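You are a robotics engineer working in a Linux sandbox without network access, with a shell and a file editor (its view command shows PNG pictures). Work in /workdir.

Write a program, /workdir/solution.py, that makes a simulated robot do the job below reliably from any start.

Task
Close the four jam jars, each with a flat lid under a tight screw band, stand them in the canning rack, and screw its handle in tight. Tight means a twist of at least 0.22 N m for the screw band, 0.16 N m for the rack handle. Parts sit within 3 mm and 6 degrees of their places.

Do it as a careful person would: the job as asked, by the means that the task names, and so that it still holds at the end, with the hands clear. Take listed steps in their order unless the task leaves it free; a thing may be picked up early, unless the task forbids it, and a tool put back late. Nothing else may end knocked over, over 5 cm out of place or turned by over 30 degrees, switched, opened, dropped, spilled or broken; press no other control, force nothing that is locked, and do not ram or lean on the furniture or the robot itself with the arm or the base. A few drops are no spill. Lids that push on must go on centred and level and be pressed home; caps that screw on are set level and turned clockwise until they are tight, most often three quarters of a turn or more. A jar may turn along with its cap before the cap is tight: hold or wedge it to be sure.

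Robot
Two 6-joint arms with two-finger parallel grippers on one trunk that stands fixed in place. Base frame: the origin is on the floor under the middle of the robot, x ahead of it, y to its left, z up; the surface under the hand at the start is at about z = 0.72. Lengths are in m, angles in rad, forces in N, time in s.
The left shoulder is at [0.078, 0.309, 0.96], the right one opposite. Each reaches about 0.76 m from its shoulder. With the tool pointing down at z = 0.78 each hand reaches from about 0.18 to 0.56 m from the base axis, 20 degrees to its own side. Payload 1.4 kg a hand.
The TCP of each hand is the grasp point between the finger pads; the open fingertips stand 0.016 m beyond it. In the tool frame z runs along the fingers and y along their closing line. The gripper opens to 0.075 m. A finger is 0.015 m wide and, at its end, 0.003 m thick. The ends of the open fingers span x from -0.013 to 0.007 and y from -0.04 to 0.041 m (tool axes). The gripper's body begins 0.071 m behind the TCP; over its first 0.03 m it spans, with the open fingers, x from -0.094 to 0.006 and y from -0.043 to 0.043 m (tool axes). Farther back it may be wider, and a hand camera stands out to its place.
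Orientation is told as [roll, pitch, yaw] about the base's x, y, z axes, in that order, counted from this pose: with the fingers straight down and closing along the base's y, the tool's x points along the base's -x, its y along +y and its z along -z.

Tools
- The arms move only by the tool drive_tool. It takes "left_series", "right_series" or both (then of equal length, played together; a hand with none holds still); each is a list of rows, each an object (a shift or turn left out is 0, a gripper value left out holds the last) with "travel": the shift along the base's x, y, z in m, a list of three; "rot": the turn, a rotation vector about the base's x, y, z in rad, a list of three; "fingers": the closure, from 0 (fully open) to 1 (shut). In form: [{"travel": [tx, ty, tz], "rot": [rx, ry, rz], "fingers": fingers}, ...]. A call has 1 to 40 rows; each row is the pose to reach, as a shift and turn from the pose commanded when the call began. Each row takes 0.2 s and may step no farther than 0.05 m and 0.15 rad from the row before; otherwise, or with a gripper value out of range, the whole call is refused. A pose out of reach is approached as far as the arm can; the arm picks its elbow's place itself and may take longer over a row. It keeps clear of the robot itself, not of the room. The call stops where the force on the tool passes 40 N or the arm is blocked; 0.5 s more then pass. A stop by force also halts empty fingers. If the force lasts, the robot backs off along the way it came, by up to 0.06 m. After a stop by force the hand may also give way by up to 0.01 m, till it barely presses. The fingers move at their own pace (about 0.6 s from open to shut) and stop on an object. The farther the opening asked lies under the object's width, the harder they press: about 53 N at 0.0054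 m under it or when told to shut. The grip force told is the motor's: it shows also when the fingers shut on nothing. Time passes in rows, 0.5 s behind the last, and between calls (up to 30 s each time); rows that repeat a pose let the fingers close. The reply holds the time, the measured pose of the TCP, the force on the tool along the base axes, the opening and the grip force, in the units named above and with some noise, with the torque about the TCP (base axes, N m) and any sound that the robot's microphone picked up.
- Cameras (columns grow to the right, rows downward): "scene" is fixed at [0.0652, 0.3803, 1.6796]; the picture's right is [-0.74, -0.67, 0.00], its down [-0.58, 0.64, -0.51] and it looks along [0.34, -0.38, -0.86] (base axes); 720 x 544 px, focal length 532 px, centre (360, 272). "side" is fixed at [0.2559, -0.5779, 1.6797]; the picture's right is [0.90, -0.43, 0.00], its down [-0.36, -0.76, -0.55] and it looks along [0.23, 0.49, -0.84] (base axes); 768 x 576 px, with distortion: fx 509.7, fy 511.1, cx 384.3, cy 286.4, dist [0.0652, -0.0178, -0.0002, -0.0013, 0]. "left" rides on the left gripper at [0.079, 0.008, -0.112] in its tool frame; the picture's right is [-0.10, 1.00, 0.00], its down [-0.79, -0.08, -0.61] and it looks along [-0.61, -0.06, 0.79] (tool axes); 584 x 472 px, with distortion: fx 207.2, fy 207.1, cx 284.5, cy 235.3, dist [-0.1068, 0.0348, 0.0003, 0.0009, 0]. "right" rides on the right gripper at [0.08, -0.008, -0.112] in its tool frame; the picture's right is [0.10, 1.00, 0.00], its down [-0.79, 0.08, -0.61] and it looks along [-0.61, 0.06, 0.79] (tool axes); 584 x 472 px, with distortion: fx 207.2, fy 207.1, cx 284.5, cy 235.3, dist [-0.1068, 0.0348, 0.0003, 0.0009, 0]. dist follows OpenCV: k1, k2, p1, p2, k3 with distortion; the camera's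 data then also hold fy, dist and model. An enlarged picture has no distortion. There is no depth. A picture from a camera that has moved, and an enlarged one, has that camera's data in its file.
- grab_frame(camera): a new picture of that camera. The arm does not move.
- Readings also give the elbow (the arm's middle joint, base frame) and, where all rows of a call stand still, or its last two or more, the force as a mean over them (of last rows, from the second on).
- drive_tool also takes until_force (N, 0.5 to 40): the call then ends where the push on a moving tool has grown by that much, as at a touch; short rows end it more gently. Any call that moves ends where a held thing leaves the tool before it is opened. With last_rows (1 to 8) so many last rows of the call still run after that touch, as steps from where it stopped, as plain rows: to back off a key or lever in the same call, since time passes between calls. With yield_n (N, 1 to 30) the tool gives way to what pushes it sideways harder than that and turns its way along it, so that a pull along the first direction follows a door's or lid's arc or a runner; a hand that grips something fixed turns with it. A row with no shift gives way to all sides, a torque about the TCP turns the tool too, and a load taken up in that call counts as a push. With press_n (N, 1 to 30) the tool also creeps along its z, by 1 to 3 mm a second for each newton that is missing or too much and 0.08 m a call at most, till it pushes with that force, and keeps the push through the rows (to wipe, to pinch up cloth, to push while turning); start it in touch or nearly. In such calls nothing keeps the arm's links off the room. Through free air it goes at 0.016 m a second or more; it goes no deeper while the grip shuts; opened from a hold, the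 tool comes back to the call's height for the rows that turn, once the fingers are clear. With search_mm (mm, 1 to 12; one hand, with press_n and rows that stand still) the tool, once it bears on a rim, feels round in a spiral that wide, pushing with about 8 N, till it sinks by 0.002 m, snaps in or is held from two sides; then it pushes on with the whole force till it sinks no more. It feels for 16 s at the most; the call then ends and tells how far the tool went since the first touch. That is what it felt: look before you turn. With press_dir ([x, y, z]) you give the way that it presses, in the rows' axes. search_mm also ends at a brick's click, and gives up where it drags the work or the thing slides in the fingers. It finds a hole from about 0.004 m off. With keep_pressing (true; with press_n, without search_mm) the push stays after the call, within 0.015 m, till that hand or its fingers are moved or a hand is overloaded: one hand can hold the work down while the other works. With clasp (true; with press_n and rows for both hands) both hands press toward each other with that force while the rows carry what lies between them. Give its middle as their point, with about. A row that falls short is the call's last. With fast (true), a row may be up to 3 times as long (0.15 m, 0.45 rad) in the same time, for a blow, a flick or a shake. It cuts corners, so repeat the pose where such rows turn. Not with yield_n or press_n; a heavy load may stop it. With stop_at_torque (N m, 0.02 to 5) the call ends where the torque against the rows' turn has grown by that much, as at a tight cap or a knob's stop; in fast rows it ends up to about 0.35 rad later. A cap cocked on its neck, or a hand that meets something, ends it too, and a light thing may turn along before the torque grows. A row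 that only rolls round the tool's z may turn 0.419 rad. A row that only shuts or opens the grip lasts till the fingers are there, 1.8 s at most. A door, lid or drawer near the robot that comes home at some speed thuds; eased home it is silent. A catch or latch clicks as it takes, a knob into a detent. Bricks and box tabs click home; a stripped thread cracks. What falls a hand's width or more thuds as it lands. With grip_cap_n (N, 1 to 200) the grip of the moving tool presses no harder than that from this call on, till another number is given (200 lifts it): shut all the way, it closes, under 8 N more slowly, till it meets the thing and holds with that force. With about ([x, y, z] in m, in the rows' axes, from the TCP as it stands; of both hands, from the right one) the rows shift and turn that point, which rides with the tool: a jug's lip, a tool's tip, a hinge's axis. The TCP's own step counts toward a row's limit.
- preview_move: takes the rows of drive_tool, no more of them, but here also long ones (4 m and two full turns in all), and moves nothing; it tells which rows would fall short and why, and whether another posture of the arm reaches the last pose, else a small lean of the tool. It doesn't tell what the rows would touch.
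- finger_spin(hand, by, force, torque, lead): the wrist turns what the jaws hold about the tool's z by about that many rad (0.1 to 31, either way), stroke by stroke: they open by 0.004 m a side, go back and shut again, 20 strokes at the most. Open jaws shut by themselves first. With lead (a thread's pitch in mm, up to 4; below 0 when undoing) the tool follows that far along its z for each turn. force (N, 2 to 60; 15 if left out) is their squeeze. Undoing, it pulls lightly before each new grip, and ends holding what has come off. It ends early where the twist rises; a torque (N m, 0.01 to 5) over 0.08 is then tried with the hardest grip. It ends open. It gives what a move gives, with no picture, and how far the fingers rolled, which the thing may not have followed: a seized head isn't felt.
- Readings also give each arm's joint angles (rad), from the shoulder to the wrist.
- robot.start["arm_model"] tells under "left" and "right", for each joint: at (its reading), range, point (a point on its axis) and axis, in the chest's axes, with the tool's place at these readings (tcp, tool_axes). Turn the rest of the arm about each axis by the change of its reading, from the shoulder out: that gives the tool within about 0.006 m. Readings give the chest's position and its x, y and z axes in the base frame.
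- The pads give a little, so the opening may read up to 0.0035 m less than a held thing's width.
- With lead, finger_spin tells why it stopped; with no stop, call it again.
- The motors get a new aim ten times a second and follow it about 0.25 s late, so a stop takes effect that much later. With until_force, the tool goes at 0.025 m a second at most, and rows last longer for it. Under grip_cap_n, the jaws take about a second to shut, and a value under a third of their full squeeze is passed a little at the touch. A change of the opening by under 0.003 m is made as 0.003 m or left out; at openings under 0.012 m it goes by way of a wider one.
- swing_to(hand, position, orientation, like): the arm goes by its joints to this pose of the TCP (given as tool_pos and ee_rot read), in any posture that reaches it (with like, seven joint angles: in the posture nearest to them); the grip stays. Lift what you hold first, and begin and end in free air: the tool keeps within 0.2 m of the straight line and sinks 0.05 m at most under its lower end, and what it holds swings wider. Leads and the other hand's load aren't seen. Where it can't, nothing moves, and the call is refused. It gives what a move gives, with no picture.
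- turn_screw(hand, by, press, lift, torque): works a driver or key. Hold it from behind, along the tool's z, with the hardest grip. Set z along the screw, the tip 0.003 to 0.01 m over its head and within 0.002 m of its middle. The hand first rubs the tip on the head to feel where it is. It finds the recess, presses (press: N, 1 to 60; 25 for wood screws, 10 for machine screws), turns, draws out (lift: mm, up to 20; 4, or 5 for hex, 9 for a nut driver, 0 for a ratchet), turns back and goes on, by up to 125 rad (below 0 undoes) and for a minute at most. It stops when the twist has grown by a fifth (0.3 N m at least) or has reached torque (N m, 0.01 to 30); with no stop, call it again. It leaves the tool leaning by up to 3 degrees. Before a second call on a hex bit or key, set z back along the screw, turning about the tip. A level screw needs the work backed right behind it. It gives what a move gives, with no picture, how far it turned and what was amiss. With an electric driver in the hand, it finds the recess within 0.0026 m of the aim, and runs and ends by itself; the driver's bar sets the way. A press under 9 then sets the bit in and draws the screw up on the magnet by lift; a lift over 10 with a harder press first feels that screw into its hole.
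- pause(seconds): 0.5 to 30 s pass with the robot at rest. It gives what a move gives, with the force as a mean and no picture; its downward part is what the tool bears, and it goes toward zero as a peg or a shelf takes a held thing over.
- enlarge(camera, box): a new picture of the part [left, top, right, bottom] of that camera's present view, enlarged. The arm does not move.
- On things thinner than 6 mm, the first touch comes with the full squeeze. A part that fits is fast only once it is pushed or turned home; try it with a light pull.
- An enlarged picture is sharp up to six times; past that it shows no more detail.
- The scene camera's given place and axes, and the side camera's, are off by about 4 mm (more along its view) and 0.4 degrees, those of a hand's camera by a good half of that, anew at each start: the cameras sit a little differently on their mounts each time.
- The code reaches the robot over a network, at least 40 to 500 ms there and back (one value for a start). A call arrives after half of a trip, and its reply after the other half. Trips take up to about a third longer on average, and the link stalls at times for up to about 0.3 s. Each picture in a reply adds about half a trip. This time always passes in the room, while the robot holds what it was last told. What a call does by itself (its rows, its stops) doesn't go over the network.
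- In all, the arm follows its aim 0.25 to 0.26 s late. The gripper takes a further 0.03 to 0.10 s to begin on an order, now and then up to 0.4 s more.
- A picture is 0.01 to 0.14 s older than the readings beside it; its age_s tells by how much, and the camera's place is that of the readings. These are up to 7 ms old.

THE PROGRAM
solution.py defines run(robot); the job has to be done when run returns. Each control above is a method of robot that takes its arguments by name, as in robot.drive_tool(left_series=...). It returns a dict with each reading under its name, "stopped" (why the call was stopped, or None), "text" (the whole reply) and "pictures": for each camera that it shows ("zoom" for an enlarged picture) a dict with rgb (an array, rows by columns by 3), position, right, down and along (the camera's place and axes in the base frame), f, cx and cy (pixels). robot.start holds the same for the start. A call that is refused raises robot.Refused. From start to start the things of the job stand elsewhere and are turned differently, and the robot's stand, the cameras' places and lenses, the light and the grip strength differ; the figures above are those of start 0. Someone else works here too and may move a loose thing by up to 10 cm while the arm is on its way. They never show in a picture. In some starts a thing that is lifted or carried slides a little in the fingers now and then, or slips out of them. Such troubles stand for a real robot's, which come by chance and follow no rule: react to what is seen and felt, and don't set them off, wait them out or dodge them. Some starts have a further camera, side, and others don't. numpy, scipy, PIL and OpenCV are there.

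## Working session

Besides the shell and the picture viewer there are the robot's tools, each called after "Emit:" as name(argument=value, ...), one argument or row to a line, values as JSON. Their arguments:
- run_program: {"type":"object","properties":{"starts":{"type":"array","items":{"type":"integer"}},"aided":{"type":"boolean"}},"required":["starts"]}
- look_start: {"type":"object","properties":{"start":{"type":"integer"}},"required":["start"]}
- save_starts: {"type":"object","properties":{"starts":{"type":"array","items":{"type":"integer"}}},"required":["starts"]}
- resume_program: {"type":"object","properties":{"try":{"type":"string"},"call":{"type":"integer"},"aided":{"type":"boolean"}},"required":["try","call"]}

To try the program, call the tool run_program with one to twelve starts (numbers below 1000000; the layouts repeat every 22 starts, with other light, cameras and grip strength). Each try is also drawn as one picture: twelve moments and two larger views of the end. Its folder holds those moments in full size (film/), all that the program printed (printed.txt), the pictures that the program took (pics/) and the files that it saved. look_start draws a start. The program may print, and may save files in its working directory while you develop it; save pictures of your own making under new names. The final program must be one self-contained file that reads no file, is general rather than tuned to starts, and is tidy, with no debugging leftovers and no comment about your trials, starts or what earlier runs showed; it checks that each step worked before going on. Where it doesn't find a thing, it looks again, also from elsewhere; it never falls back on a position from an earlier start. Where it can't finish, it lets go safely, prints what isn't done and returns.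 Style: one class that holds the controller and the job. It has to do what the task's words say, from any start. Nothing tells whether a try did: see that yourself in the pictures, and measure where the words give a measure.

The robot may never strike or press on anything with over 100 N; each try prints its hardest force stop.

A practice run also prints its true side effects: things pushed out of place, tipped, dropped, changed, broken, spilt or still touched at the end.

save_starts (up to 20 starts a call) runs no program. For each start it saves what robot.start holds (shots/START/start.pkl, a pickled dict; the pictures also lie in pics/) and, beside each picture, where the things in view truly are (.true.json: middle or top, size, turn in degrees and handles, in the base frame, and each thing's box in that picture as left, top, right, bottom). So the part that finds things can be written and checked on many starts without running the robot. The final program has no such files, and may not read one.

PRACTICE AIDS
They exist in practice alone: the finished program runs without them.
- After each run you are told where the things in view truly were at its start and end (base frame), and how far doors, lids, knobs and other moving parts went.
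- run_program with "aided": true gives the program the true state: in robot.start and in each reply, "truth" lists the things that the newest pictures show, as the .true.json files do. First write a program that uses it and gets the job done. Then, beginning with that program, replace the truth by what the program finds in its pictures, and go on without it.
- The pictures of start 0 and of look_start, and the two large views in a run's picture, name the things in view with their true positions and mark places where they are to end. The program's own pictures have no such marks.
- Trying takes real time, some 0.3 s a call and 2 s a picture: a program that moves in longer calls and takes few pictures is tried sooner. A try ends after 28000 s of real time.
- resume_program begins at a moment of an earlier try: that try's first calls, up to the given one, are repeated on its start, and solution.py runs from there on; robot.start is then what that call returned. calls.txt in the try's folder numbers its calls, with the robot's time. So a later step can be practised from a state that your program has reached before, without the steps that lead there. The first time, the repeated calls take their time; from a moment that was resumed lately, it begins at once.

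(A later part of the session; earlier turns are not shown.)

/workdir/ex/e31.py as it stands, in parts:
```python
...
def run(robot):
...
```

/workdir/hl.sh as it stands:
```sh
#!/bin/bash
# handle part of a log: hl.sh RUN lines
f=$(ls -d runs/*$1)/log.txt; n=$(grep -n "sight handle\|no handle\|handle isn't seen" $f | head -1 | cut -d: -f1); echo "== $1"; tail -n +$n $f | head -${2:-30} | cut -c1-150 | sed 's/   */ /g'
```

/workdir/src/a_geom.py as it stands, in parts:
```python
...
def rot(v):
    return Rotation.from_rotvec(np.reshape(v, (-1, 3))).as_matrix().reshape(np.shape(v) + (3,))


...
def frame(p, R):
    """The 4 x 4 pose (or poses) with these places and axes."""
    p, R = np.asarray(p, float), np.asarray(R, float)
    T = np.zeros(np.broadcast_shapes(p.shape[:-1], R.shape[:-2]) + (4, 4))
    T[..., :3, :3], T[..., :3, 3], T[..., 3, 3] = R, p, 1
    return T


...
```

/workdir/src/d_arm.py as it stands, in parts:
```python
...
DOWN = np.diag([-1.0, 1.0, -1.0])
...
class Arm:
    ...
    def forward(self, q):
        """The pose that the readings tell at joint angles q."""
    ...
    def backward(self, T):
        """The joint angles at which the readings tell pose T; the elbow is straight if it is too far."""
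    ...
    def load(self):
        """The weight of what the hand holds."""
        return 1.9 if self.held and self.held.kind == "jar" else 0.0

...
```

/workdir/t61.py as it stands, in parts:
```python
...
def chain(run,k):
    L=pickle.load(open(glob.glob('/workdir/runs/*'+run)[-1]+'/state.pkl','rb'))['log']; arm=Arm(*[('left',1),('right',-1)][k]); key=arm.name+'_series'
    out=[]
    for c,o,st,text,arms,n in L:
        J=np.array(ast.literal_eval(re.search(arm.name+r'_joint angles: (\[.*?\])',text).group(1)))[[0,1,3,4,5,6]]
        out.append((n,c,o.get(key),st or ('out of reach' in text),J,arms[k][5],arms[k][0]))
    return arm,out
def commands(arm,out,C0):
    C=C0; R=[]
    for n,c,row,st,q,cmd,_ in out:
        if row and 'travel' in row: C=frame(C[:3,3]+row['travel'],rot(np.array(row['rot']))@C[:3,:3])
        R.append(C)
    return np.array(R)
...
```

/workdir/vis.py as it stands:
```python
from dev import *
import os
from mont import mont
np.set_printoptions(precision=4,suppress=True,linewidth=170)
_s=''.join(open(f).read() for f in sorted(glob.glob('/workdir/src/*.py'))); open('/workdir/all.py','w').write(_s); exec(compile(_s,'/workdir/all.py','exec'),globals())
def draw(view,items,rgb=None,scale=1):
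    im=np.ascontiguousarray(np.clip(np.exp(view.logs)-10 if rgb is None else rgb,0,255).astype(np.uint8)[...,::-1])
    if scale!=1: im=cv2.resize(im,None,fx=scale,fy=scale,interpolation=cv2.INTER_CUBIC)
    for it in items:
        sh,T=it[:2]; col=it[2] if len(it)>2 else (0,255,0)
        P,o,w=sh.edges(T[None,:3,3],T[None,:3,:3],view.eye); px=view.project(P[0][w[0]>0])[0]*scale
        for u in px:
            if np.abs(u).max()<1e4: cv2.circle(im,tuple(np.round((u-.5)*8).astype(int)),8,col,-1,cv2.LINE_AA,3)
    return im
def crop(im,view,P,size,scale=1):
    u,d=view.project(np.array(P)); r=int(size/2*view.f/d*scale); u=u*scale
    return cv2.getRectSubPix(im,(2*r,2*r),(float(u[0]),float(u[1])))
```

```bash
cd /workdir && export OMP_NUM_THREADS=1 && python3 - <<'E'
import pickle,glob,numpy as np
for f in sorted(glob.glob('runs/031_*/R.pkl')):
    R=pickle.load(open(f,'rb')); print(f[9:18],[(i,round(float(r[1]),2)) for i,r in enumerate(R) if r[0]==0])
E
python3 - <<'E'
import subprocess
o=subprocess.run('python3 t61.py 031_start125 0 0 200',shell=True,capture_output=True,text=True,cwd='/workdir').stdout.split('\n')
print('\n'.join(l[:118] for l in o[:2]+o[52:103]))
E
```

```text
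start116/ [(0, 2.16), (7, 0.94), (14, 0.67), (21, 1.34), (28, 2.03), (35, 0.81), (42, 0.85), (49, 1.57)]
start122/ [(0, 1.88), (7, 0.91), (14, 0.87), (21, 2.05), (28, 1.43), (35, 0.88), (42, 0.83), (49, 1.91)]
start125/ [(0, 1.67), (7, 0.94), (14, 0.92), (21, 1.46), (28, 2.24), (35, 0.7), (42, 0.9), (49, 2.04)]
start130/ [(0, 1.42), (7, 0.85), (14, 0.74), (21, 1.89), (28, 1.91), (35, 0.9), (42, 0.79), (49, 2.23)]
stops at []
offset [-1.11  0.40  1.08] [ 0.11  0.03  0.15]
52 d q3 0.94 dc [-0.02  0.44  6.92 -6.45] dq [ 0.00  0.11  7.10 -6.70] lead [-0.34  0.24  0.65 -0.15] terr [ 0.63 -0.2
53 d q3 0.94 dc [-0.19  0.25 -1.10 -0.00] dq [-0.11  0.06 -0.11 -0.23] lead [-0.42  0.43 -0.33  0.08] terr [ 0.63 -0.2
54 d q3 0.94 dc [ 0.00  0.00 -0.12  0.00] dq [-0.11  0.11 -0.40  0.11] lead [-0.30  0.32 -0.05 -0.04] terr [ 0.63 -0.2
55 d q3 0.95 dc [-0.00 -0.01  0.86 -0.00] dq [ 0.00 -0.11  0.74 -0.29] lead [-0.30  0.43  0.06  0.25] terr [ 0.63 -0.3
56 d q3 0.94 dc [ 0.63 -1.70 -0.36  0.03] dq [ 0.23 -0.06 -0.40  0.17] lead [ 0.09 -1.21  0.10  0.11] terr [ 0.60 -0.2
57 d q3 0.94 dc [ 0.09 -0.00  0.00 -0.00] dq [ 0.00  0.00  0.00  0.00] lead [ 0.19 -1.21  0.10  0.11] terr [ 0.60 -0.2
58 d q3 0.83 dc [-0.23 -0.58 -6.17  6.40] dq [ 0.00 -0.52 -6.59  6.65] lead [-0.04 -1.28  0.52 -0.14] terr [ 0.52 -0.1
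59 d q3 0.94 dc [ 0.00  2.05  6.75 -6.45] dq [ 0.00  0.52  6.65 -6.30] lead [-0.04  0.26  0.63 -0.28] terr [ 0.62 -0.3
60 d q3 0.94 dc [ 0.10  0.29 -1.04 -0.01] dq [ 0.06  0.17 -0.40 -0.23] lead [ 0.01  0.37 -0.01 -0.06] terr [ 0.62 -0.3
61 d q3 0.94 dc [ 0.03 -0.00  0.00 -0.00] dq [ 0.00  0.11  0.00  0.11] lead [ 0.04  0.26 -0.01 -0.18] terr [ 0.62 -0.3
62 d q3 0.94 dc [-0.00 -0.00  0.72 -0.00] dq [ 0.00  0.17  0.00  0.11] lead [ 0.04  0.08  0.72 -0.29] terr [ 0.62 -0.3
63 d q3 0.94 dc [-0.61 -1.72 -0.38  0.03] dq [-0.29 -0.06  0.00 -0.11] lead [-0.29 -1.58  0.34 -0.14] terr [ 0.58 -0.2
64 d q3 0.94 dc [ 0.58 -0.19  0.29 -0.00] dq [ 0.23 -0.11  0.00  0.00] lead [ 0.06 -1.65  0.63 -0.14] terr [ 0.59 -0.2
65 d q3 0.84 dc [-0.11 -0.69 -6.30  6.39] dq [ 0.00 -1.03 -5.67  6.07] lead [-0.04 -1.32  0.00  0.17] terr [ 0.51 -0.1
66 d q3 0.94 dc [ 0.00  2.32  6.59 -6.43] dq [ 0.00  0.23  6.19 -5.96] lead [-0.04  0.78  0.41 -0.30] terr [ 0.62 -0.3
67 d q3 0.95 dc [ 0.03  0.80 -0.45 -0.01] dq [ 0.06  0.80  0.11  0.00] lead [-0.07  0.77 -0.15 -0.31] terr [ 0.63 -0.3
68 d q3 0.94 dc [ 0.03 -0.02 -0.69  0.00] dq [-0.06  0.17 -0.40 -0.11] lead [ 0.02  0.58 -0.44 -0.20] terr [ 0.62 -0.3
69 d q3 0.93 dc [ 0.03 -0.19 -0.26  0.00] dq [ 0.06  0.00 -0.40  0.00] lead [-0.01  0.39 -0.30 -0.19] terr [ 0.62 -0.3
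70 d q3 0.93 dc [ 0.03 -0.23  0.12  0.00] dq [ 0.00  0.00  0.11  0.00] lead [ 0.02  0.16 -0.29 -0.19] terr [ 0.62 -0.3
71 d q3 0.93 dc [-0.01 -0.25  0.13  0.00] dq [-0.06  0.00  0.00 -0.23] lead [ 0.07 -0.10 -0.16  0.04] terr [ 0.61 -0.3
72 d q3 0.83 dc [-0.24 -2.15 -5.65  6.42] dq [ 0.00 -0.69 -6.02  6.53] lead [-0.17 -1.56  0.21 -0.07] terr [ 0.51 -0.1
73 d q3 0.94 dc [ 0.02  2.06  6.79 -6.44] dq [ 0.00  0.00  6.59 -6.53] lead [-0.15  0.50  0.41  0.02] terr [ 0.61 -0.3
74 d q3 0.94 dc [ 0.08  0.45  0.00 -0.15] dq [ 0.00  0.40 -0.40  0.11] lead [-0.07  0.55  0.81 -0.24] terr [ 0.62 -0.3
75 d q3 0.95 dc [ 0.04 -0.38  0.11 -0.04] dq [ 0.06 -0.11  0.80 -0.29] lead [-0.10  0.28  0.12  0.00] terr [ 0.61 -0.3
76 d q3 0.93 dc [-0.11  0.50 -1.33  0.88] dq [-0.17  0.40 -1.38  0.97] lead [-0.04  0.38  0.17 -0.09] terr [ 0.61 -0.3
77 d q3 0.93 dc [ 0.13  0.11 -0.33  0.12] dq [ 0.11  0.11  0.00  0.11] lead [-0.02  0.38 -0.16 -0.09] terr [ 0.61 -0.3
78 d q3 0.90 dc [-0.00  0.44 -0.50  0.25] dq [ 0.00  0.92 -1.72  0.63] lead [-0.03 -0.10  1.06 -0.47] terr [ 0.62 -0.3
79 d q3 0.83 dc [-0.01 -3.18 -4.55  5.38] dq [ 0.06 -1.72 -3.67  4.98] lead [-0.09 -1.56  0.18 -0.08] terr [ 0.51 -0.1
80 d q3 0.93 dc [-0.17  2.06  6.59 -6.43] dq [-0.06  0.29  5.56 -6.02] lead [-0.20  0.22  1.21 -0.49] terr [ 0.60 -0.3
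81 d q3 0.94 dc [-0.09 -0.23 -0.48  0.28] dq [-0.11 -0.06  0.69 -0.40] lead [-0.18  0.04  0.04  0.19] terr [ 0.59 -0.3
82 d q3 0.95 dc [-0.00  0.08 -0.27 -0.00] dq [ 0.00 -0.63  0.40 -0.11] lead [-0.18  0.75 -0.63  0.31] terr [ 0.59 -0.3
83 d q3 0.94 dc [-0.00  0.43 -0.28 -0.01] dq [ 0.00  0.52 -0.80  0.00] lead [-0.18  0.66 -0.11  0.30] terr [ 0.60 -0.3
84 d q3 0.94 dc [-0.00  0.11  0.23 -0.00] dq [ 0.00  0.00  0.34 -0.17] lead [-0.19  0.78 -0.22  0.47] terr [ 0.60 -0.3
85 d q3 0.95 dc [-0.00  0.03  0.17 -0.00] dq [ 0.00  0.11  0.46  0.00] lead [-0.19  0.70 -0.51  0.47] terr [ 0.60 -0.3
86 d q3 0.84 dc [ 0.26 -2.33 -6.16  6.10] dq [ 0.11 -0.52 -6.19  6.19] lead [-0.04 -1.12 -0.49  0.38] terr [ 0.52 -0.2
87 d q3 0.94 dc [-0.07  1.90  6.82 -6.39] dq [ 0.06  0.80  5.73 -5.50] lead [-0.17 -0.02  0.60 -0.51] terr [ 0.61 -0.3
88 d q3 0.94 dc [-0.08 -0.78 -0.33 -0.02] dq [-0.17 -0.29  0.00 -0.29] lead [-0.07 -0.52  0.27 -0.24] terr [ 0.59 -0.3
89 d q3 0.94 dc [-0.02  0.10 -0.21 -0.00] dq [-0.11 -0.11  0.17 -0.40] lead [ 0.02 -0.31 -0.11  0.16] terr [ 0.59 -0.3
90 d q3 0.93 dc [-0.02  0.00  0.02  0.00] dq [ 0.00  0.17 -0.57  0.52] lead [-0.00 -0.48  0.47 -0.36] terr [ 0.59 -0.3
91 d q3 0.94 dc [ 0.03  0.10  0.09 -0.00] dq [ 0.00 -0.40  0.40 -0.40] lead [ 0.02  0.03  0.16  0.04] terr [ 0.60 -0.3
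92 d q3 0.95 dc [ 0.03  0.15  0.07 -0.00] dq [ 0.11  0.52  0.40 -0.11] lead [-0.06 -0.33 -0.18  0.15] terr [ 0.60 -0.3
93 d q3 0.83 dc [ 0.13 -1.64 -6.42  6.41] dq [ 0.11 -0.40 -6.82  6.82] lead [-0.04 -1.57  0.22 -0.25] terr [ 0.52 -0.2
94 d q3 0.95 dc [ 0.00  2.07  6.82 -6.44] dq [ 0.00 -0.11  6.88 -6.70] lead [-0.04  0.62  0.16  0.02] terr [ 0.60 -0.3
95 d q3 0.95 dc [-0.15 -0.78 -0.37  0.02] dq [-0.23  0.00 -0.06 -0.11] lead [ 0.04 -0.17 -0.16  0.16] terr [ 0.59 -0.3
96 d q3 0.94 dc [ 0.06  0.14 -0.18 -0.00] dq [ 0.00  0.23 -0.52  0.29] lead [ 0.10 -0.25  0.18 -0.13] terr [ 0.59 -0.3
97 d q3 0.94 dc [ 0.05  0.20  0.01 -0.00] dq [ 0.11  0.17  0.17 -0.29] lead [ 0.04 -0.23  0.02  0.15] terr [ 0.59 -0.3
98 d q3 0.95 dc [ 0.05 -0.10  0.14  0.00] dq [ 0.11  0.00  0.40 -0.23] lead [-0.03 -0.33 -0.24  0.38] terr [ 0.59 -0.3
99 d q3 0.95 dc [ 0.05 -0.17 -0.04  0.00] dq [ 0.06 -0.17 -0.17  0.23] lead [-0.04 -0.33 -0.11  0.15] terr [ 0.59 -0.3
100 d q3 0.84 dc [-0.06 -1.31 -6.28  6.41] dq [ 0.00 -0.52 -5.90  6.19] lead [-0.10 -1.13 -0.49  0.38] terr [ 0.51 -0.
101 d q3 0.80 dc [-1.17  2.45 -1.76  0.84] dq [-0.97  1.20 -2.58  1.49] lead [-0.29  0.11  0.33 -0.28] terr [ 0.46 -0.
102 d q3 0.92 dc [ 0.02  0.37  6.98 -6.52] dq [-0.11  0.11  7.16 -6.88] lead [-0.16  0.37  0.15  0.08] terr [ 0.53 -0.
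```

```bash
cd /workdir && export OMP_NUM_THREADS=1 && cat > t64.py <<'E'
from t61 import *
out_all=[]
for run in ('031_start116','031_start130','031_start125','031_start122'):
  for k in (0,1):
    arm,out=chain(run,k); Q=np.array([o[4] for o in out]); C0=arm.forward(out[0][5]); mov=np.array([bool(o[2]) for o in out])
    f=lambda x:(arm.backward(commands(arm,out,frame(C0[:3,3]+x[:3],rot(x[3:])@C0[:3,:3])))-Q)[mov].ravel()
    x=least_squares(f,np.zeros(6),loss='soft_l1',f_scale=.01).x; C=commands(arm,out,frame(C0[:3,3]+x[:3],rot(x[3:])@C0[:3,:3])); T=arm.backward(C)
    m=mov&(Q[:,2]<1)&(Q[:,2]>.5); lead=np.degrees(T-Q)[m]; s=lead[:,2]-lead[:,3]; s-=s.mean()
    rows=np.array([np.r_[o[2]['travel'],o[2]['rot']] for o,a in zip(out,m) if a]); E=Rotation.from_matrix(C[m,:3,:3]@DOWN).as_euler('xyz')
    out_all.append((s,np.c_[C[m,:3,3],E],rows)); print(run,k,m.sum(),'sd',s.std().round(2),'lag1 %.2f'%np.corrcoef(s[1:],s[:-1])[0,1],x[:3]*1e3)
for name,idx in (('abs',1),('row',2)):
  for c in range(6):
    G=np.array([.0002,.00025,.0005,.001,.002,.0025,.005,.01,.02,np.radians(.1),np.radians(.5),np.radians(1)])
    print(name,c,np.array([np.mean([abs(np.sum(o[0]*np.exp(2j*np.pi*o[idx][:,c]/g)))**2/np.sum(o[0]**2) for o in out_all]) for g in G]).round(1))
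E
python3 t64.py
```

```text
031_start116 0 92 sd 0.84 lag1 0.20 [ 0.16 -0.56  0.61]
031_start116 1 100 sd 0.91 lag1 0.20 [-0.93  0.23 -0.04]
031_start130 0 100 sd 0.84 lag1 -0.01 [-0.33  0.03 -0.36]
031_start130 1 100 sd 0.72 lag1 0.20 [ 0.27 -0.04 -0.20]
031_start125 0 100 sd 0.63 lag1 0.24 [-1.11  0.40  1.08]
031_start125 1 88 sd 0.83 lag1 0.24 [ 0.40 -0.15  0.30]
031_start122 0 100 sd 0.8 lag1 0.20 [-0.21  0.27  0.63]
031_start122 1 100 sd 0.77 lag1 0.34 [-1.10 -0.42  1.22]
abs 0 [ 1.80  0.40  1.00  1.10  0.40  0.90  0.90  0.70  0.40  0.80  0.80  0.40]
abs 1 [ 0.80  1.40  0.50  0.80  1.60  1.70  1.60  0.90  0.50  2.20  1.20  0.60]
abs 2 [ 1.50  0.60  0.60  1.40  1.20  0.50  0.40  1.00  1.90  0.40  1.00  1.50]
abs 3 [ 1.20  1.90  1.30  1.50  1.20  1.10  0.40  1.60  1.20  1.00  1.40  0.80]
abs 4 [ 1.10  0.70  0.90  0.80  1.30  1.00  0.40  2.30  1.50  1.50  1.20  1.50]
abs 5 [ 0.40  1.10  0.90  1.00  0.50  1.50  2.20  2.00  1.50  1.10  1.20  1.30]
row 0 [ 1.10  1.10  2.10  1.20  0.80  0.70  1.50  0.70  0.80  1.30  0.70  0.70]
row 1 [ 0.90  0.50  1.30  1.20  0.90  1.20  0.70  0.40  0.40  0.90  0.40  0.50]
row 2 [ 0.90  0.70  1.60  0.80  1.30  1.10  0.90  0.90  1.10  0.70  1.00  1.10]
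row 3 [ 1.60  0.50  1.60  0.90  1.30  1.20  0.90  1.10  0.90  1.00  0.90  1.00]
row 4 [ 0.80  0.70  0.70  0.80  0.80  0.60  1.70  0.70  1.00  1.00  1.10  1.00]
row 5 [ 1.50  0.80  1.60  0.60  0.50  0.70  0.40  0.50  0.50  0.90  0.60  0.50]
```

```bash
cd /workdir
for s in 116 121 122; do ./hl.sh 029_start$s 34 | grep -v board; done
```

```text
== 029_start116
771 sight handle 2.5 v1 moved 2.0 -4.6 0.0 err -4.9 -4.6 2.2 tilt 102/96
776 grasp right handle [ 0.56 -0.574 0.742] gap 30.8 lean 21 to axis 83
779 grip handle 2.4 slid -2.1 -0.3 1.2 0.4deg err -1.9 1.9 -2.3 tilt 1/6
790 gauge v7 foot moved 7.0 -4.8 2.1 tilt 6.0/6 relerr -0.1 1.0 -0.5
799 settle 8 3.3 [ 0.44 -0.14 0.84]
800 insert 8.5 12.2 13.8 15.9 17.2 13.6 13.6 16.0 16.5 1.2
806 sight handle 1.0 v2 moved 0.0 0.0 0.0 err -0.3 -0.5 1.4 | rack 0.0 0.0 -50.0
806 !! the handle isn't where it should be @mount/sight/sight
839 survey 13 views 22s missing [0, 0, 0, 1]
839 step 1997.9 [3, 3, 3, 3]
839 !! the handle isn't seen @steps_left
871 survey 13 views 20s missing [0, 0, 0, 1]
871 step 2094.1 [3, 3, 3, 3]
871 !! the handle isn't seen @steps_left
882 survey 5 views 7s missing [0, 0, 0, 0]
882 new handle [0.622 0.544 0.734] err 179.1 693.4 -52.6 tilt 81/0 | rack 0.0 0.0 -50.0
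882 step 2120.2 [3, 3, 3, 3]
886 sight handle 0.7 v2 moved 0.0 0.0 0.0 err 179.1 693.4 -52.6 tilt 81/0 | rack 0.0 0.0 -50.0
886 !! the handle isn't where it should be @mount/fetch/take/sight/sight
920 survey 13 views 18s missing [0, 0, 0, 1]
920 step 2225.4 [3, 3, 3, 3]
920 !! the handle isn't seen @steps_left
951 survey 13 views 17s missing [0, 0, 0, 1]
951 step 2312.2 [3, 3, 3, 3]
951 !! the handle isn't seen @steps_left
981 survey 13 views 18s missing [0, 0, 0, 1]
981 step 2395.1 [3, 3, 3, 3]
981 !! the handle isn't seen @steps_left
1011 survey 13 views 19s missing [0, 0, 0, 1]
1011 step 2479.3 [3, 3, 3, 3]
1011 !! the handle isn't seen @steps_left
== 029_start121
646 sight handle 1.7 v1 moved 4.8 0.4 2.0 err 2.7 -2.3 0.6 tilt 81/84
652 grasp right handle [ 0.616 -0.5 0.75 ] gap 31.0 lean 14 to axis 67
654 grip handle 2.3 slid 1.6 -0.0 1.5 0.1deg err 0.1 -1.3 -3.6 tilt 1/4
665 gauge v7 foot moved -0.2 -2.5 3.0 tilt 4.2/4 relerr -0.1 -0.5 -1.8
674 settle 8 1.1 [ 0.5 -0.09 0.84]
675 insert 13.4 14.0 14.2 13.9 14.4 15.3 13.7 13.3 14.2 5.9
679 sight handle 1.4 v1 moved -4.0 -2.6 -0.7 err -3.4 -3.3 0.2 | rack 0.0 0.0 -50.0
679 step 1784.7 [3, 3, 3, 3]
681 sight handle 1.7 v1 moved 4.5 4.3 0.8 err 1.1 0.9 1.1 | rack 0.0 0.0 -50.0
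683 grasp right handle [ 0.508 -0.085 0.788] gap 31.0 lean 8 to axis 7
693 turn 180 False tilt 8 0.7 0.5 1.0 0.6 0.7 0.4 0.6 0.3 0.6 T 0.02
699 sight handle 1.7 v1 moved 0.1 -0.7 0.6 err 1.2 -0.7 0.1 | rack 0.0 0.0 -50.0
707 settle 7 0.5 [ 0.51 -0.09 0.83]
708 grasp right handle [ 0.508 -0.086 0.787] gap 31.0 lean 8 to axis 7
718 turn 180 False tilt 8 0.7 0.6 0.8 0.7 1.0 0.8 0.6 0.5 0.9 T 0.07
724 sight handle 1.8 v1 moved -0.3 0.3 0.2 err 1.9 -0.4 0.2 | rack 0.0 0.0 -49.0
728 settle 3 5.4 [ 0.5 -0.09 0.83]
729 grasp right handle [ 0.508 -0.086 0.786] gap 31.0 lean 8 to axis 7
739 turn 180 False tilt 8 0.7 0.7 0.8 0.7 0.8 0.9 0.7 0.7 0.6 T -0.02
745 sight handle 1.7 v1 moved -0.5 0.5 0.8 err 1.4 0.1 0.3 | rack 0.0 0.0 -49.0
749 settle 3 8.6 [ 0.5 -0.09 0.82]
749 grasp right handle [ 0.507 -0.085 0.786] gap 56.0 lean 8 to axis 7
749 !! the hand doesn't get to the handle @screw_in/regrip/take/grasp/grasp
764 survey 5 views 9s missing [0, 0, 0, 0]
764 new handle [0.647 0.53 0.751] err 140.7 615.5 -35.3 tilt 73/0 | rack 0.0 0.0 -49.0
764 step 2005.5 [3, 3, 3, 3]
766 sight handle 1.4 v1 moved -1.7 21.1 4.9 err 139.1 636.6 -30.5 tilt 75/0 | rack 0.0 0.0 -49.0
768 sight handle 1.4 v1 moved -24.5 7.2 0.2 err 114.6 643.8 -30.3 tilt 75/0 | rack 0.0 0.0 -49.0
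770 sight handle 1.1 v1 moved -16.2 3.0 2.3 err 98.4 646.7 -28.0 tilt 76/0 | rack 0.0 0.0 -49.0
770 !! the handle isn't where it was @mount/fetch/take
778 survey 3 views 1s missing [0, 0, 0, 0]
778 old handle [0.604 0.562 0.758] err 98.4 646.7 -28.0 tilt 76/0 | rack 0.0 0.0 -49.0
778 step 2036.1 [3, 3, 3, 3]
== 029_start122
843 sight handle 2.7 v1 moved 0.3 3.1 0.3 err -0.7 0.9 -0.5 tilt 86/84
850 grasp right handle [ 0.461 -0.528 0.749] gap 31.0 lean 5 to axis 90
853 grip handle 2.1 slid 0.8 -0.6 -1.0 1.3deg err -2.0 0.5 -1.2 tilt 3/2
862 gauge v6 foot moved 5.2 -0.9 2.0 tilt 2.6/2 relerr 0.2 -2.3 0.3
871 settle 8 1.5 [ 0.58 -0.11 0.84]
886 settle 8 1.9 [ 0.58 -0.11 0.84]
887 insert 10.9 12.5 14.1 13.9 15.2 13.2 13.4 13.9 14.1 8.2 10.7 12.1 15.0 9.3 13.1 12.0 12.8 13.4 15.2 15.3 15.1 13.2 13.8 16.1 4.6
891 sight handle 2.1 v1 moved 3.7 1.7 -0.1 err 4.9 0.2 1.5 | rack 0.0 0.0 -50.0
891 step 2180.3 [3, 3, 3, 3]
893 sight handle 1.9 v1 moved -6.0 -3.5 -0.2 err -1.1 -3.3 1.2 | rack 0.0 0.0 -50.0
898 grasp right handle [ 0.583 -0.118 0.788] gap 31.0 lean 44 to axis 45
905 turn 105 False tilt 44 -0.1 1.0 0.9 0.7 0.7 0.4 T 0.04
910 sight handle 1.7 v1 moved 1.6 3.1 0.7 err 0.5 -0.2 0.5 | rack 0.0 0.0 -50.0
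912 grasp right handle [ 0.585 -0.115 0.787] gap 31.0 lean 38 to axis 37
919 turn 105 False tilt 38 0.5 0.6 0.6 0.7 0.3 0.1 T 0.02
924 sight handle 2.0 v1 moved -1.4 -1.4 -0.1 err -0.9 -1.6 -0.7 | rack 0.0 0.0 -50.0
928 grasp right handle [ 0.583 -0.117 0.786] gap 30.8 lean 46 to axis 45
935 turn 112 False tilt 46 0.4 1.0 0.8 0.2 0.8 0.5 T 0.03
940 sight handle 1.7 v1 moved 1.2 2.4 0.9 err 0.3 0.7 1.0 | rack 0.0 0.0 -49.0
942 grasp right handle [ 0.584 -0.114 0.787] gap 30.8 lean 38 to axis 37
949 turn 105 False tilt 38 0.2 0.6 0.8 1.1 0.2 0.5 T 0.01
954 sight handle 1.9 v1 moved -1.4 -3.4 -0.1 err -1.0 -2.7 -0.3 | rack 0.0 0.0 -49.0
958 settle 3 8.5 [ 0.58 -0.12 0.82]
958 grasp right handle [ 0.583 -0.118 0.786] gap 55.6 lean 45 to axis 45
958 !! the hand doesn't get to the handle @screw_in/regrip/take/grasp/grasp
992 survey 13 views 18s missing [0, 0, 0, 0]
992 new handle [0.64 0.527 0.74 ] err 56.3 642.5 -46.0 tilt 97/0 | rack 0.0 0.0 -49.0
992 step 2441.5 [3, 3, 3, 3]
992 !! no handle is within reach @mount/fetch
1023 survey 13 views 18s missing [0, 0, 0, 1]
1023 step 2535.2 [3, 3, 3, 3]
1023 !! the handle isn't seen @steps_left
1054 survey 13 views 14s missing [0, 0, 0, 1]
1054 step 2620.9 [3, 3, 3, 3]
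```

```bash
cd /workdir && export OMP_NUM_THREADS=1 && cat src/c_shapes.py sh.py dd.py && python3 sh.py 029_start116 806 886
```

```text
JAM, BRASS, STEEL = cue(red=1.0, gold=1.5, light=-0.7, any_step=0.8), cue(gold=1.8), cue(grey=2.5)
HOLE, KNOB, EDGE = cue(grey=-0.8, light=-0.6), cue(grey=1.4, light=-0.45), cue(any_step=1.0)
METAL, OPENING, BLACK = 0.6 * STEEL + EDGE, 0.5 * HOLE + EDGE, cue(grey=0.7, light=-0.7) + EDGE / 2
JAM_BODY = [(0.0256, -0.027, 0.0148, JAM), (0.0235, 0.0148, 0.0172, None), (0.0214, 0.0172, 0.025, JAM)]
GLASS = (0.0277, -0.031, 0.0155, cue(red=0.4, light=-0.6) + EDGE, 0.4)
FILLING = 0.02 * heading(2.4 * np.arange(40)) + np.linspace(-0.023, 0.012, 40)[:, None] * UP
JAR = Shape(JAM_BODY, [(0.0256, -0.027, 2 * EDGE, 1.0), (0.0215, 0.025, cue(red=0.6) + 1.6 * EDGE, 1.5),
                       (0.024, 0.033, 2.5 * EDGE, 1.0)], [GLASS], FILLING)
BANDED_JAR = Shape([*JAM_BODY, (0.028, 0.023, 0.037, METAL)], [(0.0209, 0.037, OPENING, 1.0)], [GLASS], FILLING)
LID = Shape([(0.02465, 0.0, 0.0007, None)], [(0.0206, 0.002, EDGE, 0.7), (0.01905, 0.0007, EDGE, 0.7)],
            [(0.02465, 0.0007, 0.002, BRASS + 0.7 * EDGE, 1.0)], pitch=0.003)
BAND = Shape([(0.0275, -0.007, 0.007, None)], [(0.02666, 0.007, METAL, 0.7), (0.0209, 0.007, OPENING, 1.0)],
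             pitch=0.003)
HANDLE = Shape([(0.0077, -0.051, -0.036, METAL), (0.0038, -0.036, 0.025, METAL), (0.0149, 0.029, 0.045, BLACK),
                (0.011, 0.045, 0.051, BLACK)], pitch=0.003)
PLATE = Shape([(0.098, -0.004, 0.0, STEEL)], pitch=0.012)
HOLE_PLACES = np.vstack([r * heading(np.arange(n) * 2 * np.pi / n)
                         for r, n in ((0.026, 8), (0.046, 16), (0.066, 20), (0.085, 28))])
HOLE_RIM = np.tile(heading(np.arange(6) * np.pi / 3), (len(HOLE_PLACES), 1))
HOLE_EDGES = np.repeat(HOLE_PLACES, 6, 0) + 0.003 * HOLE_RIM
HOLES = Pattern(HOLE_EDGES - 1e-4 * np.cross(UP, HOLE_RIM), HOLE_EDGES + 1e-4 * np.cross(UP, HOLE_RIM),
                HOLE_RIM, cue(light=-0.9), enough=0.15)
BOARD_HALF, SIDES = np.array([0.14, 0.135, 0.008]), heading(np.arange(4) * np.pi / 2)


def board_outline(near_sides, colour):
    """The edges of a board's top, and the lower edges of those sides that face the camera."""
    outs = np.vstack([SIDES, near_sides])
    middles = outs + np.where(np.arange(len(outs)) < 4, 1, -1)[:, None] * UP
    return Pattern(*((middles + 0.9 * end * np.cross(UP, outs)) * BOARD_HALF for end in (-1, 1)), outs, colour, 12)


def finger_outline(gap):
    """The edges of both fingertips as the hand's own camera sees them, in the tool's frame."""
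    line = np.array([(-17.5, 0, 3), (-4, 0, 15), (6, 0, 15), (6, 2.5, 15), (6, 4.7, 3), (6, 7, -10)]) / 1000
    line[:, 1] += gap / 2
    outs = np.array([(0, -1, 0), (0, -1, 0), (0, 0, 1), (0, 1, 0), (0, 1, 0)])
    starts, ends, outs = (np.vstack([a, a * [1, -1, 1]]) for a in (line[:-1], line[1:], outs))
    return Pattern(starts, ends, outs, KNOB, count=8)


def fit_rack(views, guess, shift, turn, yaw):
    """The rack's pose near a guess: first by its plate's rim, then by the pattern of its holes."""
    slack = np.array([shift, shift, shift, turn, turn, 1e-4])
    pose, _ = search(PLATE, *scatter(guess, slack, 800), views, slack, width=0.008, tries=2)
    fine = [0.002, 0.002, 0.001, 0.01, 0.01, yaw]
    return search(HOLES, *scatter(pose, fine, 300), views, slack + [0, 0, 0, 0, 0, 0.05], tries=2)
# sh.py RUN call... : overlays of the records ending at these calls
import sys
from dd import *
def masked(d,v):
    w=view(v); p=d['found'][:3,3]
    return w.without(carry(P,h) for k,s,P in d['others'] if k not in('rack','board') and (d['kind']=='rack' or dist(w.eye,P[:3,3])<dist(w.eye,p)) for h in Thing(k,P,s).hulls())
def thing(d,pose):
    th=Thing(d['kind'],pose,d['stage']); th.cap=d['cap']; return th
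def tile(d,v,size=360,zoom=.13):
    w=masked(d,v); th=thing(d,d['found']); sh,l,h=th.mark(); P=shifted(th.pose,h*th.axis); rgb=(np.exp(w.logs)-10)*(.45+.55*w.clear[...,None])
    im=cv2.resize(crop(draw(w,[(sh,P)],rgb),w,P[:3,3],zoom),(size,size),interpolation=cv2.INTER_AREA)
    cv2.putText(im,'%s %s %.2f'%(d['id'][4:].split(':')[0],d['end'],judge(sh,P,[w])/l),(3,14),0,.5,(0,255,255),1); return im
if __name__=='__main__':
    ims=[]
    for a in sys.argv[1:]:
        if not a.isdigit() or '_' in a: D=data(a); continue
        ims+=[tile(d,v) for d in D if d['end']==int(a) for v in d['views']]
    mont(ims,'v/a.png',min(4,len(ims)),360,360)
from vis import *
def data(r):
    r=glob.glob('/workdir/runs/*'+r)[-1]; D=pickle.load(open(r+'/data.pkl','rb')); fs=sorted(glob.glob(r+'/pics/*_zoom.json'),key=lambda f:int(f.split('/')[-1].split('_')[0]))
    if fs and int(fs[0].split('/')[-1].split('_')[0])>60 and len(fs)>max(v['index'] for d in D for v in d['views'])+1: fs=fs[1:]
    for i,d in enumerate(D):
        if 'views' not in d: d['views']=[dict(index=d['index'],pose=d['pose'],name='hand',hulls=[carry(d['tool'],h) for h in hand_hulls(d['gap'])[:3]])]
        for v in d['views']: v['f']=fs[v['index']][:-5]
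        d['end']=d.get('call'); d['id']=r.split('/')[-1].replace('_start','/')+':%d'%i; d['call']=d['views'] and int(d['views'][0]['f'].split('/')[-1].split('_')[0])
    return D
def view(v,mask=True):
    w=View(load(v['f']),v['pose'])
    for h in v['hulls'] if mask else []: w.cover(h)
    return w
def near(d,k,p): return min([t for t in d['T'] if k in t['name'] and 'board' not in t['name']],key=lambda t:dist(t['centre'],p))
```

```bash
cd /workdir && cat src/b_see.py
```

```text
# ---------------------------------------------------------------- seeing

class View:
    """A distortion-free picture, its camera's pose and its colour features."""

    def __init__(self, picture, pose=None):
        self.pose = camera_pose(picture) if pose is None else pose
        self.f, self.middle = picture["f"], np.array([picture["cx"], picture["cy"]])
        self.logs = np.log(cv2.GaussianBlur(picture["rgb"].astype(np.float32), (0, 0), 0.7) + 10)
        self.size = np.array(self.logs.shape[1::-1])
        r, g, b = np.moveaxis(self.logs, -1, 0)
        red, gold = (r - g) - 0.5 * (g - b), (g - b) - 1.5 * (r - g)
        red, gold = (np.maximum(a - np.clip(np.median(a[::8, ::8]), -0.3, 0.4), 0) for a in (red, gold))
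        self.features = np.dstack([np.log1p(3 * red), gold, b - r, (r + g + b) / 3])
        self.clear = np.zeros(self.logs.shape[:2], np.uint8)
        self.clear[2:-2, 2:-2] = 1

    @property
    def eye(self):
        return self.pose[:3, 3]

    def project(self, points):
        """The pixel places and depths of points."""
        local = (points - self.eye) @ self.pose[:3, :3]
        depth = np.maximum(local[..., 2], 1e-3)
        return self.middle + self.f * local[..., :2] / depth[..., None], depth

    def rays(self, pixels):
        flat = (np.asarray(pixels, float) - self.middle) / self.f
        return unit(np.concatenate([flat, np.ones_like(flat[..., :1])], -1) @ self.pose[:3, :3].T)

    def shows(self, pixels):
        column, row = np.moveaxis(np.clip(pixels, 0, self.size - 1).astype(int), -1, 0)
        return self.clear[row, column] > 0

    def cover(self, points):
        """Leaves out what lies behind the convex body with these corners."""
        pixels, depths = self.project(points)
        if depths.min() > 0.01:
            cv2.fillConvexPoly(self.clear, cv2.convexHull(np.clip(pixels, -20000, 20000).astype(np.int32)), 0)

    def without(self, hulls):
        """A copy that leaves out what lies behind these convex bodies."""
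        view = copy(self)
        view.clear = self.clear.copy()
        for hull in hulls:
            view.cover(hull)
        return view

    def read(self, image, pixels):
        grid = (pixels - 0.5).astype(np.float32).reshape(-1, pixels.shape[-2], 2)
        values = cv2.remap(image, grid, None, cv2.INTER_LINEAR, borderMode=cv2.BORDER_REPLICATE)
        return values.reshape(pixels.shape[:-1] + (-1,))


def camera_pose(picture):
    axes = np.column_stack([picture["right"], picture["down"], picture["along"]])
    return frame(picture["position"], Rotation.from_matrix(axes).as_matrix())


def cue(red=0.0, gold=0.0, grey=0.0, light=0.0, any_step=0.0):
    """Weights that make the step in the features across an edge (inside less outside) about 1."""
    return np.array([red, gold, grey, light, any_step])


def sharpness(inside, outside):
    """How unlike two colours are, from 0 to 1."""
    step = np.linalg.norm(inside - outside, axis=-1)
    return step / (step + 0.25)


class Shape:
    """A round part: the outline of a stack of cylinders and the circles on their faces.

    cylinders: (radius, bottom, top, cue); circles: (radius, height, cue, weight);
    glass: cylinders that hide nothing, as (radius, bottom, top, cue, weight); jam: points within red jam.
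    """

    enough = 0.7

    def __init__(self, cylinders, circles=(), glass=(), jam=(), pitch=0.004):
        self.solids, self.jam = np.array([c[:3] for c in cylinders]), jam
        rows = []
        for r, low, high, colour, weight in [(*c, 1.0) for c in cylinders if c[3] is not None] + list(glass):
            rows += [(r, h, a, 0, 1, (low + high) / 2, weight, *colour)
                     for h in (low, high) for a in self.spread(r, pitch)]
            count = int((high - low) / pitch)
            rows += [(r, h, 0, side, 1, h, weight, *colour) for side in (-1, 1)
                     for h in low + (np.arange(count) + 0.5) * (high - low) / max(count, 1)]
        for r, h, colour, weight in circles:
            rows += [(r, h, a, 0, 0, h, weight, *colour) for a in self.spread(r, pitch)]
        rows = np.array(rows)
        self.r, self.h, self.angle, self.side, self.outline, self.core, self.weight = rows.T[:7]
        self.cues = rows[:, 7:]

    @staticmethod
    def spread(radius, pitch):
        count = max(8, int(2 * np.pi * radius / pitch))
        return (np.arange(count) + 0.5) * 2 * np.pi / count

    def edges(self, places, turns, eye):
        """For each pose: edge points, their outward directions across the line of sight, weights."""
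        axis = turns[:, :, 2]
        height = np.sum((eye - places) * axis, -1, keepdims=True)
        radial = eye - places - height * axis
        reach = np.linalg.norm(radial, axis=-1, keepdims=True) + 1e-9
        near = unit(radial + 1e-9 * turns[:, :, 0])
        angle = self.angle + self.side * np.arccos(np.minimum(self.r / reach, 1))
        cos, sin = np.cos(angle), np.sin(angle)
        local = np.stack([self.r * cos, self.r * sin, self.h + 0 * cos], -1)
        sight = np.stack([reach, 0 * reach, height], -1) - local
        along = np.where(self.side[:, None] == 0, np.stack([-sin, cos, 0 * cos], -1), UP)
        out = unit(np.cross(sight, along))
        out *= np.sign(np.sum(out * (local - self.core[:, None] * UP), -1, keepdims=True))
        weight = self.weight * ((self.side == 0) | (reach > self.r)) * ~self.hidden(local, sight)
        weight = weight * np.linalg.norm(np.cross(unit(sight), along), axis=-1)
        axes = np.stack([near, np.cross(axis, near), axis], 1)
        return places[:, None] + local @ axes, out @ axes, weight

    def hidden(self, local, sight):
        hidden = np.zeros(local.shape[:-1], bool)
        rise = np.where(np.abs(sight[..., 2]) < 1e-9, 1e-9, sight[..., 2])
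        flat, run = local[..., :2], sight[..., :2]
        nearest = -np.sum(flat * run, -1) / (np.sum(run * run, -1) + 1e-12)
        for r, low, high in self.solids:
            a, b = (low + 1e-4 - local[..., 2]) / rise, (high - 1e-4 - local[..., 2]) / rise
            start, end = np.minimum(a, b), np.maximum(a, b)
            start = np.where(self.outline > 0, start, np.maximum(start, 0))
            gap = np.linalg.norm(flat + run * np.clip(nearest, start, end)[..., None], axis=-1)
            hidden |= (start < end) & (gap < r - 5e-5)
        return hidden


class Pattern:
    """Edges that are fixed on a thing, given as outlines with the direction of their outside."""

    jam = ()

    def __init__(self, starts, ends, outs, colour, count=1, enough=0.7):
        starts, ends, self.enough = np.array(starts), np.array(ends), enough
        shares = (np.arange(count) + 0.5)[:, None, None] / count
        self.points = (starts + shares * (ends - starts)).reshape(-1, 3)
        self.alongs, self.outs = np.tile(ends - starts, (count, 1)), np.tile(outs, (count, 1))
        self.cues = np.tile(colour, (len(self.points), 1))

    def edges(self, places, turns, eye):
        axes = turns.transpose(0, 2, 1)
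        points = places[:, None] + self.points @ axes
        out = unit(np.cross(eye - points, self.alongs @ axes))
        out *= np.sign(np.sum(out * (self.outs @ axes), -1, keepdims=True))
        return points, out, np.ones(points.shape[:2])


def contrast(shape, places, turns, view, width):
    """How plainly the edges of each pose show (up to 1), and which share of them is in view."""
    points, out, weight = shape.edges(places, turns, view.eye)
    inner, outer = view.project(points - width * out)[0], view.project(points + width * out)[0]
    step = np.sum((view.read(view.features, inner) - view.read(view.features, outer)) * shape.cues[:, :4], -1)
    if shape.cues[:, 4].any():
        along = (outer - inner)[..., ::-1] * [0.5, -0.5]
        samples = [view.read(view.logs, pixels) for pixels in (inner, outer, inner - along, inner + along)]
        step += shape.cues[:, 4] * (sharpness(*samples[:2]) - sharpness(*samples[2:]))
    seen = weight * view.shows(inner) * view.shows(outer)
    total = seen.sum(-1) + 1e-9
    score = np.sum(seen * np.clip(step, -0.5, 1), -1) / total
    if len(shape.jam):
        pixels = view.project(places[:, None] + shape.jam @ turns.transpose(0, 2, 1))[0]
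        red, shown = np.minimum(view.read(view.features, pixels)[..., :2] / [0.6, 0.2], 1) @ [1, -2], view.shows(pixels)
        score *= np.clip((np.sum(red * shown, -1) + 0.5) / (0.45 * shown.sum(-1) + 0.5), 0, 1)
    return score, total / np.maximum(weight.sum(-1), 20)


def edge_equations(shape, pose, view, width):
    """Normal equations for the shift and turn that bring the shape's edges onto those seen."""
    points, out, weight = (a[0] for a in shape.edges(pose[None, :3, 3], pose[None, :3, :3], view.eye))
    keep = weight >= min(weight.max(), 1e-9)
    points, out, weight, cues = points[keep], out[keep], weight[keep], shape.cues[keep]
    width = max(width, 2.5 * dist(pose[:3, 3], view.eye) / view.f)
    offsets = np.linspace(-1.6, 1.6, 17) * width
    pixels = view.project(points[:, None] + offsets[:, None] * out[:, None])[0]
    level = np.sum(view.read(view.features, pixels) * cues[:, None, :4], -1)
    logs = view.read(view.logs, pixels)
    colours = np.exp(logs)
    drop = np.maximum(level[:, :-2] - level[:, 2:] + cues[:, 4:] * sharpness(logs[:, :-2], logs[:, 2:]), 0)
    drop *= np.exp(-0.5 * (offsets[1:-1] / width) ** 2)
    mass = drop * np.linalg.norm(colours[:, :-2] - colours[:, 2:], axis=-1) + 1e-9
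    mass /= mass.sum(1, keepdims=True)
    miss = mass @ offsets[1:-1]
    spread = mass @ offsets[1:-1] ** 2 - miss ** 2
    weight = weight * view.shows(pixels).all(1) * np.clip(2.5 * drop.max(1), 0, 1) ** 2
    weight = weight / (1 + (miss / (0.5 * width)) ** 2) / (spread + (0.3 * width) ** 2)
    rows = np.hstack([out, np.cross(points - pose[:3, 3], out)])
    return rows.T @ (weight[:, None] * rows), rows.T @ (weight * miss)


def fit(shape, pose, views, prior, slack, widths=(0.003, 0.002, 0.001, 0.0005)):
    """Draws a pose onto the edges in the views; slack is how far it may stray from the prior."""
    stiffness = np.diag(1 / np.square(slack))
    for width in np.repeat(widths, 3):
        normal = stiffness.copy()
        pull = stiffness @ np.r_[prior[:3, 3] - pose[:3, 3], rotvec(prior[:3, :3] @ pose[:3, :3].T)]
        for view in views:
            A, b = edge_equations(shape, pose, view, width)
            normal, pull = normal + A, pull + b
        step = np.linalg.solve(normal, pull)
        pose = frame(pose[:3, 3] + step[:3], rot(step[3:]) @ pose[:3, :3])
    return pose


def judge(shape, pose, views):
    """The contrast of one pose, as a mean over the views by how much of it each shows.

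    As cameras disagree a little, each of several views may shift the pose by a few millimetres.
    """
    found = []
    for view in views:
        own = fit(shape, pose, [view], pose, [0.0004] * 3 + [1e-3] * 3, (0.002, 0.0007)) if len(views) > 1 else pose
        width = max(0.001, 1.5 * dist(pose[:3, 3], view.eye) / view.f)
        found.append(contrast(shape, own[None, :3, 3], own[None, :3, :3], view, width))
    score, share = np.array(found)[..., 0].T
    return float(score @ share / max(share.sum(), shape.enough))


def scatter(pose, slack, count):
    """Poses drawn at random round one."""
    noise = np.random.default_rng(count).uniform(-1, 1, (count, 6)) * slack
    noise[0] = 0
    return pose[:3, 3] + noise[:, :3], rot(noise[:, 3:]) @ pose[:3, :3]


def search(shape, places, turns, views, slack, width=0.003, tries=4, stay=0.0):
    """Refines the most promising of many poses; gives the best one and its contrast.

    With stay, the first pose is expected: each metre away from it counts as so much less contrast.
    """
    scores = np.where(np.arange(len(places)), 0, stay)
    for view in views:
        score, share = contrast(shape, places, turns, view, width)
        scores = scores + score * np.minimum(1, share / shape.enough)
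    starts = [frame(places[i], turns[i]) for i in np.argsort(-scores)[:tries]]
    poses = [fit(shape, start, views, start, slack, np.geomspace(width, 0.0005, 4)) for start in starts]
    found = [(pose, judge(shape, pose, views)) for pose in poses]
    return max(found, key=lambda item: item[1] - stay * dist(item[0][:3, 3], places[0]))
```

View /workdir/v/a.png

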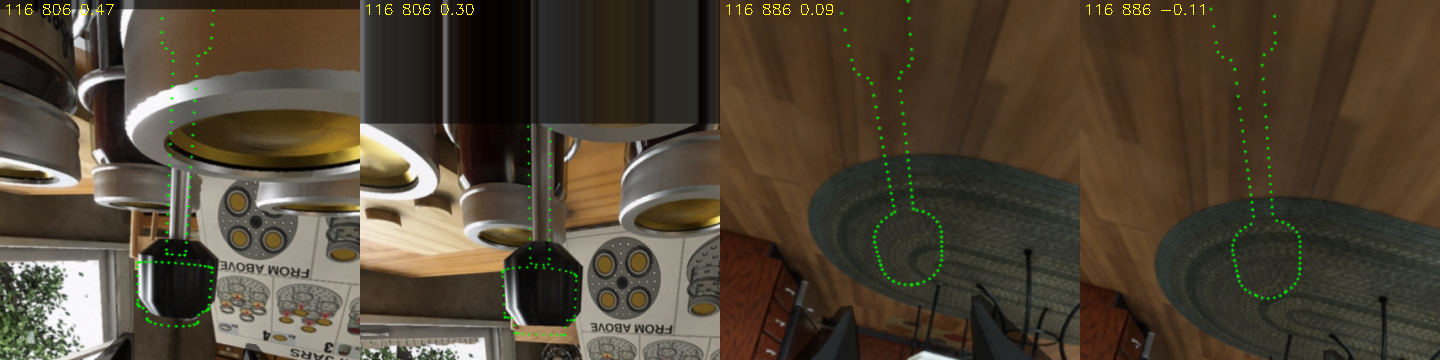

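```bash
cd /workdir && ./hl.sh 029_start113 22 | grep -v board; grep -n '!!' runs/029_start{114,126,127}/log.txt | cut -d: -f1,3 | sed 's/runs.029_start//; s/.log.txt//' | cut -c1-90
```

```text
== 029_start113
664 !! no handle is within reach @mount/fetch
677 survey 5 views 6s missing [0, 0, 0, 0]
677 new handle [ 0.476 -0.462 0.741] err 0.1 -0.3 -1.3 tilt 100/98
677 step 1603.0 [3, 3, 3, 3]
677 !! no handle is within reach @mount/fetch
697 survey 9 views 12s missing [0, 0, 0, 0]
697 new handle [ 0.481 -0.467 0.736] err 5.5 -4.5 -6.4 tilt 102/98
697 step 1656.0 [3, 3, 3, 3]
697 !! no handle is within reach @mount/fetch
707 survey 5 views 6s missing [0, 0, 0, 0]
707 new handle [0.179 0.213 0.77 ] err -296.5 675.3 27.6 tilt 38/98
707 step 1678.8 [3, 3, 3, 3]
711 sight handle 0.4 v2 moved 0.0 0.0 0.0 err -296.5 675.3 27.6 tilt 38/98
711 !! the handle isn't where it should be @mount/fetch/take/sight/sight
745 survey 13 views 18s missing [0, 0, 0, 0]
745 new handle [ 0.475 -0.462 0.741] err -0.3 -0.2 -0.8 tilt 100/98
745 step 1785.1 [3, 3, 3, 3]
745 !! no handle is within reach @mount/fetch
766 survey 9 views 14s missing [0, 0, 0, 0]
766 new handle [0.179 0.213 0.77 ] err -296.5 675.2 27.6 tilt 38/98
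114:88 !! stopped in row 8 (right hand)
114:259 !! stopped in row 6 (left hand)
114:276 !! the jar isn't where it should be @screw_on/regrip/take/sight/sight
114:337 !! the fingers missed the jar @bench/fetch/take/grasp/grasp
114:643 !! there is no free way @cover/square/travel
114:687 !! the jar isn't where it should be @bench/fetch/put/sight/sight
114:742 !! the jar isn't where it should be @bench/put/sight/sight
114:786 !! stopped in row 5 (left hand)
114:924 !! the band doesn't go down its thread @screw_on
114:961 !! the jar isn't where it was @bench/fetch/take
114:1003 !! the jar has slipped @bench/fetch/put/bring/check_grip/check_grip
114:1046 !! the jar isn't where it should be @bench/fetch/take/sight/sight
114:1229 !! the jar isn't where it should be @screw_on/regrip/take/sight/sight
114:1257 !! the jar isn't where it should be @bench/fetch/take/sight/sight
114:1310 !! the jar isn't where it should be @bench/put/sight/sight
114:1348 !! the jar isn't where it was @bench/fetch/take
114:1385 !! the jar isn't where it should be @bench/fetch/take/sight/sight
114:1424 !! a jar isn't seen @steps_left
114:1461 !! a jar isn't seen @steps_left
114:1498 !! a jar isn't seen @steps_left
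126:129 !! the jar isn't where it should be @bench/put/sight/sight
126:146 !! the jar isn't where it was @bench/fetch/take
126:295 !! the jar isn't where it should be @cover/bring/sight/sight
126:302 !! no room to put the lid @bench/fetch/take/stow/put/bring
126:307 !! no room to put the lid @bench/fetch/take/stow/put/bring
126:312 !! no room to put the lid @bench/fetch/take/stow/put/bring
126:317 !! no room to put the lid @bench/fetch/take/stow/put/bring
126:322 !! no room to put the lid @bench/fetch/take/stow/put/bring
126:327 !! no room to put the lid @bench/fetch/take/stow/put/bring
126:332 !! no room to put the lid @bench/fetch/take/stow/put/bring
127:105 !! the jar isn't where it was @bench/fetch/take
127:115 !! the jar isn't where it was @bench/fetch/take
127:137 !! the jar isn't where it should be @bench/fetch/put/sight/sight
127:204 !! the hand doesn't get to the lid @cover/fetch/take/grasp/grasp
127:235 !! the jar isn't where it was @bench/fetch/take
127:247 !! the jar isn't where it should be @bench/fetch/take/sight/sight
127:273 !! stopped in row 8 (right hand)
127:302 !! the jar isn't where it should be @bench/fetch/take/sight/sight
127:360 !! the hand doesn't get to the lid @cover/fetch/take/grasp/grasp
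127:852 !! stopped in row 8 (left hand)
127:934 !! the jar isn't where it should be @rack_jar/fetch/take/sight/sight
127:951 !! the jar isn't where it should be @rack_jar/fetch/take/sight/sight
127:994 !! the fingers missed the jar @bench/fetch/take/grasp/grasp
127:1046 !! no lid is seen @cover
127:1084 !! no lid is seen @cover
127:1120 !! no lid is seen @cover
127:1156 !! no lid is seen @cover
127:1192 !! no lid is seen @cover
127:1228 !! no lid is seen @cover
127:1264 !! no lid is seen @cover
127:1301 !! no lid is within reach @cover/fetch
```

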